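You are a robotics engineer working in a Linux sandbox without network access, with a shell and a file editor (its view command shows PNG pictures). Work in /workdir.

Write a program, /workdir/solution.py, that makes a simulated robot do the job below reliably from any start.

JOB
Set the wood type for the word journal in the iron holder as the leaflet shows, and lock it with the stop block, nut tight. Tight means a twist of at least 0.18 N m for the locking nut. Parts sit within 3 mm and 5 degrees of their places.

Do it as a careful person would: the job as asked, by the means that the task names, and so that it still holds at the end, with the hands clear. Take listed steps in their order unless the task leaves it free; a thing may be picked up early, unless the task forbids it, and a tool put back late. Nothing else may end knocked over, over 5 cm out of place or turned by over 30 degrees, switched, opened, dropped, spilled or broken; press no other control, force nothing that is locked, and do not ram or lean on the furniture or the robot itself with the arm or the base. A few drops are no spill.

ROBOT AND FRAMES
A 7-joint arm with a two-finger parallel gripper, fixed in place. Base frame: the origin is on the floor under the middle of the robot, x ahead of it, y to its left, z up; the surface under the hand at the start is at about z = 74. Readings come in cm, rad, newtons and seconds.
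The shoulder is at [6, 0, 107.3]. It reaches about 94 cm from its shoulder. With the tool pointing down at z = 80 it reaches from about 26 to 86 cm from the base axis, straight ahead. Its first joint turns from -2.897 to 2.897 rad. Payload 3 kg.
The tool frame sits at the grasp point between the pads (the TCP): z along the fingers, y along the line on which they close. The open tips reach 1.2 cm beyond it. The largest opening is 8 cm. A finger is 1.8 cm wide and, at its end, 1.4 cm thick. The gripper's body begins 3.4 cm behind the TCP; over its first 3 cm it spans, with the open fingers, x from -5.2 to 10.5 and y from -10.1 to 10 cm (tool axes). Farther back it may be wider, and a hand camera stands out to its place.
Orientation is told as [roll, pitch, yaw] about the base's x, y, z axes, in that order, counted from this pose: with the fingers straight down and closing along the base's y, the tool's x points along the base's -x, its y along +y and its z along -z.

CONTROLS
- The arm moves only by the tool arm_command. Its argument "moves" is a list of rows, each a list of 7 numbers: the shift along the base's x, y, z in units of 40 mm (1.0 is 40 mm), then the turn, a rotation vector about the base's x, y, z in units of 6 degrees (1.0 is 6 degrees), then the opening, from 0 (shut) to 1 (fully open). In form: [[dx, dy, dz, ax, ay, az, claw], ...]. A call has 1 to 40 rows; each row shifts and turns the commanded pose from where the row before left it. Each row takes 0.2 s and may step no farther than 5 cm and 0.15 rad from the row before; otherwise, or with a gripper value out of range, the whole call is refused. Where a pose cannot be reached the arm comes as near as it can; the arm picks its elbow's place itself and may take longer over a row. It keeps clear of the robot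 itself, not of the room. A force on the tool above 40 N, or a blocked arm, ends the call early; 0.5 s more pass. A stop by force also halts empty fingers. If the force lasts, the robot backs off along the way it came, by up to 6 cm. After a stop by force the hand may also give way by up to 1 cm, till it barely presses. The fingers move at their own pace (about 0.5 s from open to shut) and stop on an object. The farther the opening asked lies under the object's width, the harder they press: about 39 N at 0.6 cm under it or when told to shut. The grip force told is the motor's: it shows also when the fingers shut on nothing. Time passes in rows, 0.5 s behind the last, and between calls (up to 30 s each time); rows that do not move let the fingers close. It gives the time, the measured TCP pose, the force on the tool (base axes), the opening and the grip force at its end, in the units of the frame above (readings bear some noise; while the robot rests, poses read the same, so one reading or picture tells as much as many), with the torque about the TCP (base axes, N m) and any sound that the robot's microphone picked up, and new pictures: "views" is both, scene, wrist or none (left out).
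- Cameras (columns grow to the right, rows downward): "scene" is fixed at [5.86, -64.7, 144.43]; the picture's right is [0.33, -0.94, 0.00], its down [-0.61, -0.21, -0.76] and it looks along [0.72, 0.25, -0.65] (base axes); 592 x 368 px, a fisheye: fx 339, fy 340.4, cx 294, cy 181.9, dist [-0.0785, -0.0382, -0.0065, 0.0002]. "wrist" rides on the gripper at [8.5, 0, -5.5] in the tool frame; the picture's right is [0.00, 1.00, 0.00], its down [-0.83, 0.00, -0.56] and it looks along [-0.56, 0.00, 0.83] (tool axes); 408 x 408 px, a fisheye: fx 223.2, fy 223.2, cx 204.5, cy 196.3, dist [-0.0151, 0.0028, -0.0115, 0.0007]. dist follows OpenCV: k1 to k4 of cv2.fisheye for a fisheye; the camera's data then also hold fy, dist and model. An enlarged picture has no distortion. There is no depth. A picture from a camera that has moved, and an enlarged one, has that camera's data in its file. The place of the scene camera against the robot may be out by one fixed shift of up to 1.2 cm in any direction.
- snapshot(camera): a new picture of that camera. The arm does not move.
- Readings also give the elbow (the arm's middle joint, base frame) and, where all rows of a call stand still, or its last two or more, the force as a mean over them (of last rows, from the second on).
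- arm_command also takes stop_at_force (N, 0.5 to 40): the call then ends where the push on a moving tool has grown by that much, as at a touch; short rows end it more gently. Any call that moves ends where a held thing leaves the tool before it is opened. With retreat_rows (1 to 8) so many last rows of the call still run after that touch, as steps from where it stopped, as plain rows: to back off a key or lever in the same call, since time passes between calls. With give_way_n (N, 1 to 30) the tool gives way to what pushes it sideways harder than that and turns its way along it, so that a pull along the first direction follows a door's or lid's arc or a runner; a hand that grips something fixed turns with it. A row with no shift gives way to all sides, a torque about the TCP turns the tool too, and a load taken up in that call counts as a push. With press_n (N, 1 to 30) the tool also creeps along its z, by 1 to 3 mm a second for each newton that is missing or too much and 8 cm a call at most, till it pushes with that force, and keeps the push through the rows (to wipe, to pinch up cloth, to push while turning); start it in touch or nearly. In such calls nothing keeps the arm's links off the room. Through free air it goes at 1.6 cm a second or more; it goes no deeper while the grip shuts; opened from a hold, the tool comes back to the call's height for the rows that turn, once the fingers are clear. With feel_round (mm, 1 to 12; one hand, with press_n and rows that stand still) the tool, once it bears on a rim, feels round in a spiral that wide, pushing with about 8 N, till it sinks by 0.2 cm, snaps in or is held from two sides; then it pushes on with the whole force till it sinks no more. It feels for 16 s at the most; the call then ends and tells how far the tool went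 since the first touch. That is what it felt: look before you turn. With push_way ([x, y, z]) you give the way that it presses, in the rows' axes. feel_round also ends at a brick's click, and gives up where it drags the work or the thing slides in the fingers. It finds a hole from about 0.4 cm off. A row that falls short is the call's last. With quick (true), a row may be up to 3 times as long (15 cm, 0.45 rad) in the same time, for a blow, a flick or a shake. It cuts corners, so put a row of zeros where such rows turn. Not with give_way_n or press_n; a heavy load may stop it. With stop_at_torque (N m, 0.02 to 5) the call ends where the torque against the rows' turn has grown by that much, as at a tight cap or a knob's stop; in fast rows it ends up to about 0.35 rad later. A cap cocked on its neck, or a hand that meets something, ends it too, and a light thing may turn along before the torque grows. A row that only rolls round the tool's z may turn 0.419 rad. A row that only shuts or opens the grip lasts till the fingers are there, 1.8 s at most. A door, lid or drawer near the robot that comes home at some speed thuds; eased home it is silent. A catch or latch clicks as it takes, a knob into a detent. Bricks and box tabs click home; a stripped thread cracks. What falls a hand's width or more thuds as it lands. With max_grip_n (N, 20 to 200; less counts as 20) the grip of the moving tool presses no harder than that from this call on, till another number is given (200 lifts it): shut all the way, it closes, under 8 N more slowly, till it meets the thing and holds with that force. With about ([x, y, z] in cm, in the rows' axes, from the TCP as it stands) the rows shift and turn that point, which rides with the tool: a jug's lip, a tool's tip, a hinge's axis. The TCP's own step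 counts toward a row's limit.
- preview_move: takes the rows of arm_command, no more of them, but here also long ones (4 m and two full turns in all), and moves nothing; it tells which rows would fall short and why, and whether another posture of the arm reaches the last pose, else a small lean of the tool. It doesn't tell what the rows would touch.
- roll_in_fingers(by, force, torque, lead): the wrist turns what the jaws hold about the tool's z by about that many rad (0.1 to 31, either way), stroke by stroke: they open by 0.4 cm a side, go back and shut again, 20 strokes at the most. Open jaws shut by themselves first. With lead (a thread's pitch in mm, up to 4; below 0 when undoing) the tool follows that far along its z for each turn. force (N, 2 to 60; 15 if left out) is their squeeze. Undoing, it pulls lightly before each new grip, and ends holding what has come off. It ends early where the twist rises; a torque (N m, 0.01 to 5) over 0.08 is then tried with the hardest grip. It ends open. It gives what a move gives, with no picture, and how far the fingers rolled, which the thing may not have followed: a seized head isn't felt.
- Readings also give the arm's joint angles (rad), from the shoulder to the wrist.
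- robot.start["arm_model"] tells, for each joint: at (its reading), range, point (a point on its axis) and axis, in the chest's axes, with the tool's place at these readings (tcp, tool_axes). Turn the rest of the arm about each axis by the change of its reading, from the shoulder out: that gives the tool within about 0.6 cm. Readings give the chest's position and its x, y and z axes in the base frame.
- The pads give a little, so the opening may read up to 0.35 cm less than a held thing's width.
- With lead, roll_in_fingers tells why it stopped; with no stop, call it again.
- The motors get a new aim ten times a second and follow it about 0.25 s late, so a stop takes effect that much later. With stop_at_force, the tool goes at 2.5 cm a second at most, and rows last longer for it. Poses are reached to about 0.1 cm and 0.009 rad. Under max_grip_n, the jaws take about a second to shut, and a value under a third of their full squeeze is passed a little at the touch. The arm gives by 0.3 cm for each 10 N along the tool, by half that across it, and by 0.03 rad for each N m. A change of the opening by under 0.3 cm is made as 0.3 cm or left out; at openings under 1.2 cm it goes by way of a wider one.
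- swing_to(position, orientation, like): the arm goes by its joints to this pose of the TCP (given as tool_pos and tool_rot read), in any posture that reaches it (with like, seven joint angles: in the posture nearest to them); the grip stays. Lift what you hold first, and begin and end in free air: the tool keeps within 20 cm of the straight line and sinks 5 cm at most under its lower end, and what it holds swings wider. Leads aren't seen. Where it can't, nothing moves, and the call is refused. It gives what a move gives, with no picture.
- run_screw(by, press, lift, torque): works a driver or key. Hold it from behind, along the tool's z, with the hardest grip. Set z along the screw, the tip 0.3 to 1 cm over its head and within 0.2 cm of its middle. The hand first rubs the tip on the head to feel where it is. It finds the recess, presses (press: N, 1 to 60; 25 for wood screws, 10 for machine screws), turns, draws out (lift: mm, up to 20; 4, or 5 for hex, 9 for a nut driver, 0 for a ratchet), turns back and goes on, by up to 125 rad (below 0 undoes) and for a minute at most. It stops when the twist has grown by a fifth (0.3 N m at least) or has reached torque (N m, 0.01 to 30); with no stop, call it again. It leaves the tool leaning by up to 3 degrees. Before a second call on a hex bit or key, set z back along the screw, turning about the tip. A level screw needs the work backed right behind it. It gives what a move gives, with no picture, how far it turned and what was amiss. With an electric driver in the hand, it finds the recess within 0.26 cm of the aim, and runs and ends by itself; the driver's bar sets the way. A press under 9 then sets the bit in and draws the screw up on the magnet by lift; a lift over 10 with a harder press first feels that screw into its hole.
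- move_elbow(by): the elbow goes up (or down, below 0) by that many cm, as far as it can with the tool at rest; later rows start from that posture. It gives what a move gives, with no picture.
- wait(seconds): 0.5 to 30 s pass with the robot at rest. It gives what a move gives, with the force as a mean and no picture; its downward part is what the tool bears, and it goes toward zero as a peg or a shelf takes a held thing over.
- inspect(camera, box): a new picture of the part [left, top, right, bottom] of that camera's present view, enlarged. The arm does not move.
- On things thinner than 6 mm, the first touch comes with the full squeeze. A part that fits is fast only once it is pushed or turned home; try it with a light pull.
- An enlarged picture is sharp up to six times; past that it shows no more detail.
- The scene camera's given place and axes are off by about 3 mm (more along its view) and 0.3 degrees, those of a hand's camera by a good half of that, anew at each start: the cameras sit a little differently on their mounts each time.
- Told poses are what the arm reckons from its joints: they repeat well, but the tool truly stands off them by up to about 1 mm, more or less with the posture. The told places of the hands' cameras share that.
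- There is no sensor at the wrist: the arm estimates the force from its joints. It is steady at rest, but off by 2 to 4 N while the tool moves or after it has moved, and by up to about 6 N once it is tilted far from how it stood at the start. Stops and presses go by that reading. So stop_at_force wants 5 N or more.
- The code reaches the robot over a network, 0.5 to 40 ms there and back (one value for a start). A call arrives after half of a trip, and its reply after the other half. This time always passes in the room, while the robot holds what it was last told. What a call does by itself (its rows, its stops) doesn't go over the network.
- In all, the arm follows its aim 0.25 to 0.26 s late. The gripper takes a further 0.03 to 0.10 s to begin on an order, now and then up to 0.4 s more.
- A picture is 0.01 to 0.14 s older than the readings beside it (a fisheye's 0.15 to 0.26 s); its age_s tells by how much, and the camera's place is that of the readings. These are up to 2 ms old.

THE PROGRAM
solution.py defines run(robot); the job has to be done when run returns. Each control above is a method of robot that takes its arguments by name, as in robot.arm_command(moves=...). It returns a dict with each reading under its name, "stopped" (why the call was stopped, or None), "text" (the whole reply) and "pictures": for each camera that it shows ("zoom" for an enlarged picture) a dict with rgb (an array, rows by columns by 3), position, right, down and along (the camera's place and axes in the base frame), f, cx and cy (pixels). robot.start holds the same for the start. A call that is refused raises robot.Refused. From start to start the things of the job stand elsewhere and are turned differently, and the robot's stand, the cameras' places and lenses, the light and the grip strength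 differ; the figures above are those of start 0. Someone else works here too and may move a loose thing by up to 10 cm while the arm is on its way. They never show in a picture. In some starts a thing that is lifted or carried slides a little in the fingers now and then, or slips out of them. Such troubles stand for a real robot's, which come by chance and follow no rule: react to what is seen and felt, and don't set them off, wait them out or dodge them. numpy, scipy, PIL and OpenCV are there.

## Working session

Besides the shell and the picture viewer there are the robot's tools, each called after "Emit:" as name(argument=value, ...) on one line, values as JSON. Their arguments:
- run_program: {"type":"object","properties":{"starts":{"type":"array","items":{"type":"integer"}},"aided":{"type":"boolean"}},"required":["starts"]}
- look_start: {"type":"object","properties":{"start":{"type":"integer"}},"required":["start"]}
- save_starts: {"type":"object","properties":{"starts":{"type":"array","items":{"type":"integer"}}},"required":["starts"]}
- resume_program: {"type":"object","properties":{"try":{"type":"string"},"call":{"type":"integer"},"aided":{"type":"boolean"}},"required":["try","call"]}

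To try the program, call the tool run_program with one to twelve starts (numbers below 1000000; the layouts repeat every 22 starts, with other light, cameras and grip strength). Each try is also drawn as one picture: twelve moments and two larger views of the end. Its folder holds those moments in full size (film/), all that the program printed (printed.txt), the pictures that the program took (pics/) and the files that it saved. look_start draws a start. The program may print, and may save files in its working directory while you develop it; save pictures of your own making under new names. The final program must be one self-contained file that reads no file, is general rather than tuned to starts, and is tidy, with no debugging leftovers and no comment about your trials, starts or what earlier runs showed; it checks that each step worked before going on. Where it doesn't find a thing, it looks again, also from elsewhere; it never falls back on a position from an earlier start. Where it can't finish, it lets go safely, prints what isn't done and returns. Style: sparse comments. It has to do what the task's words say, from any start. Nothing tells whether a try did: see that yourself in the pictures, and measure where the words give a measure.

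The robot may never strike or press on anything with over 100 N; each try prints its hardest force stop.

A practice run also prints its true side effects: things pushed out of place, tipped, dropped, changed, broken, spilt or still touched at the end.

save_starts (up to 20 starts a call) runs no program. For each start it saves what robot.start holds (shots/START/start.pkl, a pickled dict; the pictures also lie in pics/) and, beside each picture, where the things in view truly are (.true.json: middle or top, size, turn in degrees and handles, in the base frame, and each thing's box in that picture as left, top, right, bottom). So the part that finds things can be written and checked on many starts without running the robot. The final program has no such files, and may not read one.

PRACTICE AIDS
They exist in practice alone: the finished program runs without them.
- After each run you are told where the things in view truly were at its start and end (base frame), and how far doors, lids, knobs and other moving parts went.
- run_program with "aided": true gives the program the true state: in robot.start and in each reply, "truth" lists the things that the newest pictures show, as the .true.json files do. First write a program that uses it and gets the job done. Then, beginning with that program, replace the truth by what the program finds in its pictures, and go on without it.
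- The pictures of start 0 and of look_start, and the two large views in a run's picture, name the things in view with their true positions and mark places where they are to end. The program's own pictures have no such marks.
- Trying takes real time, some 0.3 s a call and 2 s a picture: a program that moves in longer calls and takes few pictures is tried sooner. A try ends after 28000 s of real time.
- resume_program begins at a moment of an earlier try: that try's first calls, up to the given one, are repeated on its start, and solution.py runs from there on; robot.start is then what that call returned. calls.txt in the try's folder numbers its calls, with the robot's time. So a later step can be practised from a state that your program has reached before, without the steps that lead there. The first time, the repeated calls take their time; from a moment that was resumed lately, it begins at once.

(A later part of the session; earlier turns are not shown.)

Emit:
run_program(starts=[5000,5001,5002,5003,5004,5005,5006,5007,5008,5009,5010])

```text
start 5000: the program ran to its end; ended at 748 s after 383 calls; force stops 0; side effects: none; picture: runs/031_start5000/film.png
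truly, at the start (base frame, cm): letter j block middle [76.7, -19.6, 75.2], turned 33.0 degrees; letter o block middle [62.0, 49.1, 76.1], turned -147.0 degrees; letter u block middle [68.1, -12.5, 76.1], turned 70.0 degrees; letter r block middle [68.2, 55.4, 75.2], turned -108.0 degrees; letter n block middle [78.9, 2.9, 75.3], turned 70.0 degrees; letter a block middle [56.5, 39.3, 76.1], turned -99.0 degrees; letter l block middle [75.5, 38.5, 76.1], turned 130.0 degrees; flower block middle [49.6, -0.9, 75.2], turned -20.0 degrees; stop block middle [75.8, 29.4, 75.9], turned 127.0 degrees; locking nut middle [71.0, 3.1, 75.6], turned 58.0 degrees
truly, at the end (base frame, cm): letter j block middle [62.5, 8.2, 77.3], turned -90.0 degrees; letter o block middle [62.5, 10.1, 77.3], turned -90.0 degrees; letter u block middle [62.5, 12.5, 77.3], turned -90.0 degrees; letter r block middle [62.5, 14.8, 77.3], turned -90.0 degrees; letter n block middle [62.5, 17.2, 77.3], turned -90.0 degrees; letter a block middle [62.5, 19.8, 77.3], turned -90.0 degrees; letter l block middle [62.5, 22.1, 77.3], turned -90.0 degrees; flower block middle [62.5, 24.5, 77.3], turned 90.0 degrees; stop block middle [62.5, 27.8, 77.1], turned -90.0 degrees; locking nut middle [62.5, 27.8, 78.8], turned 65.0 degrees; iron type holder middle [62.5, 18.5, 77.0], turned -90.0 degrees; letter t block middle [63.5, 38.5, 76.1], turned -90.0 degrees; blue project board middle [64.5, 18.5, 74.4], turned -90.0 degrees; type leaflet middle [90.8, 19.1, 87.3], turned -88.0 degrees; letter e block middle [63.5, -1.5, 76.1], turned -90.0 degrees
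The type is set and locked.

start 5001: the program ran to its end; ended at 622 s after 352 calls; force stops 0; side effects: none; picture: runs/031_start5001/film.png
truly, at the start (base frame, cm): letter j block middle [72.3, 26.2, 76.1], turned 58.0 degrees; letter o block middle [26.0, 64.6, 76.1], turned 116.0 degrees; letter u block middle [85.3, 31.4, 75.2], turned -87.0 degrees; letter r block middle [33.9, 71.9, 76.1], turned -102.0 degrees; letter n block middle [62.4, 44.6, 76.1], turned 97.0 degrees; letter a block middle [30.4, 55.9, 76.1], turned -70.0 degrees; letter l block middle [45.6, 63.3, 76.1], turned 114.0 degrees; flower block middle [65.3, 17.9, 76.1], turned 86.0 degrees; stop block middle [69.0, 46.9, 75.8], turned 109.0 degrees; locking nut middle [51.8, 57.8, 75.6], turned -61.0 degrees; letter e block middle [63.6, 33.2, 76.1], turned -45.0 degrees; iron type holder middle [48.8, 46.7, 77.0], turned -45.0 degrees
truly, at the end (base frame, cm): letter j block middle [56.1, 39.3, 77.3], turned -45.0 degrees; letter o block middle [54.8, 40.7, 77.3], turned 135.0 degrees; letter u block middle [53.1, 42.4, 77.3], turned -45.0 degrees; letter r block middle [51.4, 44.1, 77.3], turned -45.0 degrees; letter n block middle [49.7, 45.7, 77.3], turned -45.0 degrees; letter a block middle [47.8, 47.5, 77.3], turned -45.0 degrees; letter l block middle [46.2, 49.1, 77.3], turned -45.0 degrees; flower block middle [44.5, 50.8, 77.3], turned 135.0 degrees; stop block middle [42.2, 53.1, 77.1], turned -45.0 degrees; locking nut middle [42.2, 53.2, 78.8], turned -30.0 degrees; iron type holder middle [48.8, 46.6, 77.0], turned -45.0 degrees; letter t block middle [35.4, 61.5, 76.1], turned -45.0 degrees; blue project board middle [50.2, 48.1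, 74.4], turned -45.0 degrees; type leaflet middle [70.4, 65.1, 87.3], turned -43.0 degrees; letter e block middle [63.7, 33.2, 76.1], turned -45.0 degrees
The type is set and locked.

start 5002: the program ran to its end; ended at 703 s after 434 calls; force stops 0; side effects: none; picture: runs/031_start5002/film.png
truly, at the start (base frame, cm): letter j block middle [80.0, 2.3, 75.2], turned -111.0 degrees; letter o block middle [60.3, 66.3, 75.2], turned -19.0 degrees; letter u block middle [65.5, -8.4, 75.2], turned -81.0 degrees; letter r block middle [71.0, 60.2, 76.1], turned 47.0 degrees; letter n block middle [78.5, 11.2, 75.2], turned 155.0 degrees; letter a block middle [62.7, 53.2, 76.1], turned -42.0 degrees; letter l block middle [74.6, 33.9, 76.1], turned -1.0 degrees; flower block middle [56.9, -1.9, 76.1], turned -124.0 degrees; stop block middle [69.5, 40.1, 75.9], turned -126.0 degrees; locking nut middle [72.1, 17.9, 75.6], turned 13.0 degrees; brown muslin middle [56.0, -23.3, 76.6], its own corners [[53.9, -23.8, 74.1], [57.5, -31.0, 74.8], [53.3, -17.5, 79.5], [59.1, -11.4, 74.1]], 13% lying open; letter e block middle [63.5, 8.5, 76.1], turned -90.0 degrees
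truly, at the end (base frame, cm): letter j block middle [62.5, 18.1, 77.3], turned -90.0 degrees; letter o block middle [62.5, 20.1, 77.3], turned 90.0 degrees; letter u block middle [62.5, 22.5, 77.3], turned -90.0 degrees; letter r block middle [62.5, 24.8, 77.3], turned -90.0 degrees; letter n block middle [62.5, 27.2, 77.3], turned -90.0 degrees; letter a block middle [62.5, 29.8, 77.3], turned -90.0 degrees; letter l block middle [62.5, 32.1, 77.3], turned -90.0 degrees; flower block middle [62.5, 34.4, 77.3], turned -90.0 degrees; stop block middle [62.5, 37.7, 77.1], turned -90.0 degrees; locking nut middle [62.5, 37.8, 78.8], turned 0.0 degrees; iron type holder middle [62.5, 28.5, 77.0], turned -90.0 degrees; letter t block middle [63.5, 48.5, 76.1], turned -90.0 degrees; blue project board middle [64.5, 28.5, 74.4], turned -90.0 degrees; type leaflet middle [91.5, 28.5, 87.3], turned -90.0 degrees; letter e block middle [63.5, 8.5, 76.1], turned -90.0 degrees
While setting the R block: stopped in row 9: the held thing left the tool; the commanded pose is now the measured one.
While setting the R block: it no longer lies where it was seen.
The type is set and locked.

start 5003: the program ran to its end; ended at 572 s after 337 calls; force stops 0; side effects: none; picture: runs/031_start5003/film.png
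truly, at the start (base frame, cm): letter j block middle [67.9, -34.6, 76.1], turned -173.0 degrees; letter o block middle [60.2, 25.5, 76.1], turned 47.0 degrees; letter u block middle [62.4, -46.3, 75.2], turned 21.0 degrees; letter r block middle [72.5, 27.1, 75.9], turned 23.0 degrees; letter n block middle [74.6, -28.0, 76.1], turned 151.0 degrees; letter a block middle [65.6, 30.5, 75.2], turned 83.0 degrees; letter l block middle [69.4, 4.5, 76.1], turned 125.0 degrees; flower block middle [58.9, -35.4, 76.1], turned -40.0 degrees; stop block middle [69.9, -8.7, 75.9], turned -48.0 degrees
truly, at the end (base frame, cm): letter j block middle [62.5, -16.8, 77.3], turned -90.0 degrees; letter o block middle [62.5, -14.9, 77.3], turned 90.0 degrees; letter u block middle [62.5, -12.5, 77.3], turned -90.0 degrees; letter r block middle [62.5, -10.2, 77.3], turned -90.0 degrees; letter n block middle [62.5, -7.8, 77.3], turned -90.0 degrees; letter a block middle [62.5, -5.2, 77.3], turned -90.0 degrees; letter l block middle [62.5, -2.9, 77.3], turned -90.0 degrees; flower block middle [62.5, -0.5, 77.3], turned 90.0 degrees; stop block middle [62.4, 2.7, 77.1], turned -90.0 degrees; locking nut middle [62.5, 2.8, 78.8], turned -141.0 degrees; iron type holder middle [62.5, -6.5, 77.0], turned -90.0 degrees; letter t block middle [63.5, 13.5, 76.1], turned -90.0 degrees; blue project board middle [64.5, -6.5, 74.4], turned -90.0 degrees; type leaflet middle [90.5, -8.7, 87.3], turned -92.0 degrees; letter e block middle [63.5, -26.5, 76.1], turned -90.0 degrees
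The type is set and locked.

start 5004: the program ran to its end; ended at 640 s after 375 calls; force stops 0; side effects: none; picture: runs/031_start5004/film.png
truly, at the start (base frame, cm): letter j block middle [61.3, -29.0, 76.1], turned 17.0 degrees; letter o block middle [58.8, 19.3, 76.1], turned 176.0 degrees; letter u block middle [73.6, -33.5, 76.1], turned 67.0 degrees; letter r block middle [74.5, 30.0, 76.1], turned -101.0 degrees; letter n block middle [72.8, -3.9, 76.1], turned -31.0 degrees; letter a block middle [62.8, 33.4, 75.2], turned -92.0 degrees; letter l block middle [78.7, 14.3, 75.2], turned 99.0 degrees; flower block middle [51.9, -28.1, 75.9], turned 46.0 degrees; stop block middle [78.0, -22.7, 75.6], turned 27.0 degrees; locking nut middle [71.6, 10.5, 75.6], turned -51.0 degrees; brown muslin middle [56.0, -53.3, 76.6], its own corners [[53.9, -53.8, 74.1], [57.5, -61.0, 74.8], [53.3, -47.5, 79.5], [59.1, -41.4, 74.1]], 13% lying open
truly, at the end (base frame, cm): letter j block middle [62.5, -11.9, 77.3], turned -90.0 degrees; letter o block middle [62.5, -10.0, 77.3], turned -90.0 degrees; letter u block middle [62.5, -7.6, 77.3], turned -90.0 degrees; letter r block middle [62.5, -5.2, 77.3], turned -90.0 degrees; letter n block middle [62.5, -2.8, 77.3], turned -90.0 degrees; letter a block middle [62.5, -0.2, 77.3], turned -90.0 degrees; letter l block middle [62.5, 2.0, 77.3], turned -90.0 degrees; flower block middle [62.5, 4.4, 77.3], turned 90.0 degrees; stop block middle [62.5, 7.8, 77.1], turned 90.0 degrees; locking nut middle [62.5, 7.8, 78.8], turned -63.0 degrees; iron type holder middle [62.5, -1.6, 77.0], turned -90.0 degrees; letter t block middle [63.5, 18.5, 76.1], turned -90.0 degrees; blue project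 board middle [64.5, -1.5, 74.4], turned -90.0 degrees; type leaflet middle [91.5, -1.5, 87.3], turned -90.0 degrees; letter e block middle [63.5, -21.5, 76.1], turned -90.0 degrees
While setting the stop block: stopped in row 9: the held thing left the tool; the commanded pose is now the measured one.
The type is set and locked.

start 5005: the program ran to its end; ended at 673 s after 401 calls; force stops 0; side effects: none; picture: runs/031_start5005/film.png
truly, at the start (base frame, cm): letter j block middle [86.2, 30.5, 75.8], turned 149.0 degrees; letter o block middle [36.0, 65.8, 76.1], turned -27.0 degrees; letter u block middle [76.4, 16.8, 76.1], turned 132.0 degrees; letter r block middle [44.1, 65.4, 76.1], turned 82.0 degrees; letter n block middle [71.5, 38.8, 76.1], turned -168.0 degrees; letter a block middle [31.1, 54.2, 76.1], turned 128.0 degrees; letter l block middle [62.4, 48.8, 76.1], turned 79.0 degrees; flower block middle [63.2, 16.3, 75.7], turned -3.0 degrees; stop block middle [56.5, 59.9, 75.7], turned -121.0 degrees; locking nut middle [71.8, 47.2, 74.7], turned -132.0 degrees; letter e block middle [70.7, 26.2, 76.1], turned -45.0 degrees; iron type holder middle [55.9, 39.6, 77.0], turned -45.0 degrees; blue project board middle [57.3, 41.0, 74.4], turned -45.0 degrees
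truly, at the end (base frame, cm): letter j block middle [63.2, 32.3, 77.3], turned -45.0 degrees; letter o block middle [61.8, 33.7, 77.3], turned -45.0 degrees; letter u block middle [60.1, 35.4, 77.3], turned -45.0 degrees; letter r block middle [58.4, 37.0, 77.3], turned -45.0 degrees; letter n block middle [56.7, 38.7, 77.3], turned -45.0 degrees; letter a block middle [54.9, 40.5, 77.3], turned -45.0 degrees; letter l block middle [53.3, 42.1, 77.3], turned -45.0 degrees; flower block middle [51.6, 43.8, 77.3], turned 136.0 degrees; stop block middle [49.2, 46.1, 77.1], turned -44.0 degrees; locking nut middle [49.2, 46.1, 78.8], turned -63.0 degrees; iron type holder middle [55.8, 39.6, 77.0], turned -45.0 degrees; letter t block middle [42.4, 54.4, 76.1], turned -45.0 degrees; blue project board middle [57.3, 41.0, 74.4], turned -45.0 degrees; type leaflet middle [75.5, 61.1, 87.3], turned -45.0 degrees; letter e block middle [70.7, 26.1, 76.1], turned -45.0 degrees
While setting the N block: the fingers did not get it.
The type is set and locked.

start 5006: the program ran to its end; ended at 655 s after 363 calls; force stops 0; side effects: none; picture: runs/031_start5006/film.png
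truly, at the start (base frame, cm): letter j block middle [60.6, -10.0, 75.2], turned 148.0 degrees; letter o block middle [66.0, 62.3, 75.8], turned 58.0 degrees; letter u block middle [75.9, -2.7, 76.1], turned 15.0 degrees; letter r block middle [73.1, 55.0, 76.1], turned -146.0 degrees; letter n block middle [70.7, 18.4, 76.1], turned 136.0 degrees; letter a block middle [63.0, 56.0, 76.1], turned 64.0 degrees; letter l block middle [72.8, 37.9, 76.1], turned -4.0 degrees; flower block middle [47.6, -2.6, 75.2], turned -155.0 degrees; stop block middle [70.1, 28.8, 75.9], turned -76.0 degrees; locking nut middle [71.2, 9.3, 75.6], turned -153.0 degrees; brown muslin middle [56.0, -23.3, 76.6], its own corners [[53.9, -23.8, 74.1], [57.5, -31.0, 74.8], [53.3, -17.5, 79.4], [59.1, -11.4, 74.1]], 13% lying open; letter e block middle [63.5, 8.5, 76.1], turned -90.0 degrees
truly, at the end (base frame, cm): letter j block middle [62.4, 18.2, 77.3], turned -90.0 degrees; letter o block middle [62.4, 20.1, 77.3], turned -90.0 degrees; letter u block middle [62.4, 22.5, 77.3], turned -90.0 degrees; letter r block middle [62.5, 24.8, 77.3], turned -90.0 degrees; letter n block middle [62.4, 27.2, 77.3], turned -90.0 degrees; letter a block middle [62.4, 29.8, 77.3], turned -90.0 degrees; letter l block middle [62.4, 32.1, 77.3], turned -90.0 degrees; flower block middle [62.4, 34.5, 77.3], turned -90.0 degrees; stop block middle [62.4, 37.8, 77.1], turned -90.0 degrees; locking nut middle [62.4, 37.8, 78.8], turned -162.0 degrees; iron type holder middle [62.4, 28.5, 77.0], turned -90.0 degrees; letter t block middle [63.5, 48.5, 76.1], turned -90.0 degrees; blue project board middle [64.5, 28.5, 74.4], turned -90.0 degrees; type leaflet middle [90.4, 28.9, 87.3], turned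 -89.0 degrees; letter e block middle [63.5, 8.5, 76.1], turned -90.0 degrees
The type is set and locked.

start 5007: the program ran to its end; ended at 799 s after 509 calls; force stops 0; side effects: none; picture: runs/031_start5007/film.png
truly, at the start (base frame, cm): letter j block middle [62.3, -11.6, 76.1], turned -54.0 degrees; letter o block middle [57.8, 44.2, 76.1], turned 123.0 degrees; letter u block middle [69.0, -20.9, 75.2], turned 125.0 degrees; letter r block middle [73.1, 44.2, 76.1], turned -157.0 degrees; letter n block middle [74.3, 1.5, 76.1], turned 50.0 degrees; letter a block middle [60.8, 53.0, 75.7], turned 35.0 degrees; letter l block middle [72.9, 34.7, 76.1], turned 52.0 degrees; flower block middle [53.1, -11.6, 76.1], turned 69.0 degrees; stop block middle [78.4, 25.8, 75.4], turned 176.0 degrees; locking nut middle [78.1, 18.2, 75.2], turned 85.0 degrees; iron type holder middle [62.5, 18.5, 77.0], turned -90.0 degrees; blue project board middle [64.5, 18.5, 74.4], turned -90.0 degrees; letter t block middle [63.5, 38.5, 76.1], turned -90.0 degrees; letter e block middle [63.5, -1.5, 76.1], turned -90.0 degrees
truly, at the end (base frame, cm): letter j block middle [62.5, 8.2, 77.3], turned -90.0 degrees; letter o block middle [62.5, 10.1, 77.3], turned 90.0 degrees; letter u block middle [62.5, 12.5, 77.3], turned -90.0 degrees; letter r block middle [62.5, 14.8, 77.3], turned -90.0 degrees; letter n block middle [62.4, 17.2, 77.3], turned -90.0 degrees; letter a block middle [62.4, 19.8, 77.3], turned -90.0 degrees; letter l block middle [62.5, 22.1, 77.3], turned -90.0 degrees; flower block middle [62.5, 24.5, 77.3], turned 90.0 degrees; stop block middle [62.4, 27.9, 77.1], turned -90.0 degrees; locking nut middle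 [62.4, 27.8, 78.8], turned -135.0 degrees; iron type holder middle [62.5, 18.5, 77.0], turned -90.0 degrees; letter t block middle [63.5, 38.5, 76.1], turned -90.0 degrees; blue project board middle [64.5, 18.5, 74.4], turned -90.0 degrees; type leaflet middle [91.5, 18.5, 87.3], turned -90.0 degrees; letter e block middle [63.5, -1.5, 76.1], turned -90.0 degrees
While setting the R block: stopped in row 15: the held thing left the tool; the commanded pose is now the measured one.
While setting the stop block: stopped in row 5: the held thing left the tool; the commanded pose is now the measured one.
The type is set and locked.

start 5008: the program ran to its end; ended at 706 s after 413 calls; force stops 0; side effects: none; picture: runs/031_start5008/film.png
truly, at the start (base frame, cm): letter j block middle [77.4, 23.6, 76.1], turned 63.0 degrees; letter o block middle [35.6, 61.1, 76.1], turned -90.0 degrees; letter u block middle [74.7, 32.0, 76.1], turned -39.0 degrees; letter r block middle [45.3, 68.9, 76.1], turned 87.0 degrees; letter n block middle [70.2, 46.3, 75.8], turned -176.0 degrees; letter a block middle [28.2, 57.9, 76.1], turned -15.0 degrees; letter l block middle [61.1, 42.3, 76.1], turned -135.0 degrees; flower block middle [73.7, 16.4, 75.8], turned -147.0 degrees; stop block middle [57.3, 54.2, 75.9], turned 145.0 degrees; locking nut middle [51.8, 56.8, 75.6], turned 23.0 degrees
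truly, at the end (base frame, cm): letter j block middle [59.7, 35.9, 77.3], turned -45.0 degrees; letter o block middle [58.3, 37.2, 77.3], turned -45.0 degrees; letter u block middle [56.6, 38.9, 77.3], turned -45.0 degrees; letter r block middle [55.0, 40.6, 77.3], turned -45.0 degrees; letter n block middle [53.3, 42.3, 77.3], turned -45.0 degrees; letter a block middle [51.5, 44.1, 77.3], turned -45.0 degrees; letter l block middle [49.8, 45.7, 77.3], turned -45.0 degrees; flower block middle [48.2, 47.4, 77.3], turned 135.0 degrees; stop block middle [45.8, 49.7, 77.1], turned 135.0 degrees; locking nut middle [45.8, 49.7, 78.8], turned 26.0 degrees; iron type holder middle [52.4, 43.1, 77.0], turned -45.0 degrees; letter t block middle [38.9, 58.0, 76.1], turned -45.0 degrees; blue project board middle [53.8, 44.6, 74.4], turned -45.0 degrees; type leaflet middle [72.3, 63.6, 87.3], turned -44.0 degrees; letter e block middle [67.2, 29.7, 76.1], turned -45.0 degrees
The type is set and locked.

start 5009: the program ran to its end; ended at 806 s after 444 calls; force stops 0; side effects: none; picture: runs/031_start5009/film.png
truly, at the start (base frame, cm): letter j block middle [77.1, 40.2, 74.7], turned -171.0 degrees; letter o block middle [20.9, 72.0, 75.2], turned -38.0 degrees; letter u block middle [81.9, 25.1, 75.2], turned 163.0 degrees; letter r block middle [38.7, 73.0, 76.1], turned -168.0 degrees; letter n block middle [64.4, 51.9, 75.8], turned 10.0 degrees; letter a block middle [30.3, 59.6, 76.1], turned 47.0 degrees; letter l block middle [43.8, 69.1, 76.1], turned 48.0 degrees; flower block middle [63.1, 21.5, 76.1], turned 76.0 degrees; stop block middle [48.3, 61.6, 75.9], turned 121.0 degrees; locking nut middle [72.3, 45.8, 74.7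], turned -151.0 degrees
truly, at the end (base frame, cm): letter j block middle [56.1, 39.4, 77.3], turned -45.0 degrees; letter o block middle [54.7, 40.7, 77.3], turned -45.0 degrees; letter u block middle [53.0, 42.4, 77.3], turned -45.0 degrees; letter r block middle [51.4, 44.1, 77.3], turned -45.0 degrees; letter n block middle [49.7, 45.7, 77.3], turned -45.0 degrees; letter a block middle [47.8, 47.6, 77.3], turned -45.0 degrees; letter l block middle [46.2, 49.2, 77.3], turned -45.0 degrees; flower block middle [44.5, 50.9, 77.3], turned 135.0 degrees; stop block middle [42.2, 53.2, 77.1], turned 135.0 degrees; locking nut middle [42.2, 53.2, 78.8], turned -100.0 degrees; iron type holder middle [48.8, 46.6, 77.0], turned -45.0 degrees; letter t block middle [35.4, 61.5, 76.1], turned -45.0 degrees; blue project board middle [50.2, 48.1, 74.4], turned -45.0 degrees; type leaflet middle [69.3, 67.2, 87.3], turned -45.0 degrees; letter e block middle [63.7, 33.2, 76.1], turned -45.0 degrees
The type is set and locked.

start 5010: the program ran to its end; ended at 788 s after 445 calls; force stops 0; side effects: none; picture: runs/031_start5010/film.png
truly, at the start (base frame, cm): letter j block middle [72.5, 33.6, 76.1], turned -67.0 degrees; letter o block middle [20.7, 74.9, 75.2], turned -173.0 degrees; letter u block middle [79.0, 28.5, 75.2], turned -62.0 degrees; letter r block middle [34.6, 78.9, 76.1], turned -164.0 degrees; letter n block middle [50.8, 58.5, 76.1], turned 175.0 degrees; letter a block middle [20.8, 65.9, 76.1], turned 150.0 degrees; letter l block middle [43.6, 66.8, 76.1], turned -110.0 degrees; flower block middle [52.1, 24.2, 75.2], turned 136.0 degrees; stop block middle [38.9, 74.2, 75.9], turned -34.0 degrees; locking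 nut middle [63.9, 52.5, 75.1], turned 151.0 degrees
truly, at the end (base frame, cm): letter j block middle [52.6, 42.9, 77.3], turned -45.0 degrees; letter o block middle [51.2, 44.2, 77.3], turned -45.0 degrees; letter u block middle [49.5, 45.9, 77.3], turned -45.0 degrees; letter r block middle [47.8, 47.5, 77.3], turned -45.0 degrees; letter n block middle [46.1, 49.2, 77.3], turned -45.0 degrees; letter a block middle [44.3, 51.0, 77.3], turned -45.0 degrees; letter l block middle [42.7, 52.7, 77.3], turned -45.0 degrees; flower block middle [41.0, 54.3, 77.3], turned 135.0 degrees; stop block middle [38.6, 56.7, 77.1], turned 136.0 degrees; locking nut middle [38.6, 56.7, 78.8], turned -133.0 degrees; iron type holder middle [45.2, 50.1, 77.0], turned -45.0 degrees; letter t block middle [31.8, 65.0, 76.1], turned -45.0 degrees; blue project board middle [46.7, 51.6, 74.4], turned -45.0 degrees; type leaflet middle [65.7, 70.7, 87.3], turned -45.0 degrees; letter e block middle [60.1, 36.8, 76.1], turned -45.0 degrees
While setting the U block: the hand has no room to set it.
The type is set and locked.
```

```bash
cd /workdir; ls runs/031_start5000; for s in 5000 5001 5002 5003 5004 5005 5006 5007 5008 5009 5010; do echo == $s; grep -n "roll_in" runs/031_start$s/calls.txt | cut -c1-330; cat runs/031_start$s/printed.txt | tail -3; done
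```

```text
calls.txt
film
film.png
pics
printed.txt
solution.py
== 5000
372:372 636.3 s roll_in_fingers
374:374 696.6 s roll_in_fingers
376:376 730.2 s roll_in_fingers
378:378 742.6 s roll_in_fingers
The type is set and locked.
== 5001
341:341 517.6 s roll_in_fingers
343:343 579.1 s roll_in_fingers
345:345 604.1 s roll_in_fingers
347:347 617.1 s roll_in_fingers
The type is set and locked.
== 5002
423:423 596.2 s roll_in_fingers
425:425 665.8 s roll_in_fingers
427:427 685.9 s roll_in_fingers
429:429 698.2 s roll_in_fingers
While setting the R block: stopped in row 9: the held thing left the tool; the commanded pose is now the measured one.
While setting the R block: it no longer lies where it was seen.
The type is set and locked.
== 5003
328:328 480.6 s roll_in_fingers
330:330 554.6 s roll_in_fingers
332:332 566.2 s roll_in_fingers
The type is set and locked.
== 5004
364:364 536.4 s roll_in_fingers
366:366 597.6 s roll_in_fingers
368:368 623.1 s roll_in_fingers
370:370 635.3 s roll_in_fingers
While setting the stop block: stopped in row 9: the held thing left the tool; the commanded pose is now the measured one.
The type is set and locked.
== 5005
392:392 580.2 s roll_in_fingers
394:394 656.3 s roll_in_fingers
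396:396 668.2 s roll_in_fingers
While setting the N block: the fingers did not get it.
The type is set and locked.
== 5006
352:352 549.4 s roll_in_fingers
354:354 616.6 s roll_in_fingers
356:356 638.9 s roll_in_fingers
358:358 650.2 s roll_in_fingers
The type is set and locked.
== 5007
498:498 694.8 s roll_in_fingers
500:500 763.5 s roll_in_fingers
502:502 783.0 s roll_in_fingers
504:504 794.5 s roll_in_fingers
While setting the R block: stopped in row 15: the held thing left the tool; the commanded pose is now the measured one.
While setting the stop block: stopped in row 5: the held thing left the tool; the commanded pose is now the measured one.
The type is set and locked.
== 5008
402:402 601.6 s roll_in_fingers
404:404 669.9 s roll_in_fingers
406:406 689.0 s roll_in_fingers
408:408 700.6 s roll_in_fingers
The type is set and locked.
== 5009
433:433 689.2 s roll_in_fingers
435:435 751.1 s roll_in_fingers
437:437 777.3 s roll_in_fingers
439:439 801.4 s roll_in_fingers
The type is set and locked.
== 5010
434:434 683.5 s roll_in_fingers
436:436 744.5 s roll_in_fingers
438:438 770.1 s roll_in_fingers
440:440 782.5 s roll_in_fingers
While setting the U block: the hand has no room to set it.
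The type is set and locked.
```

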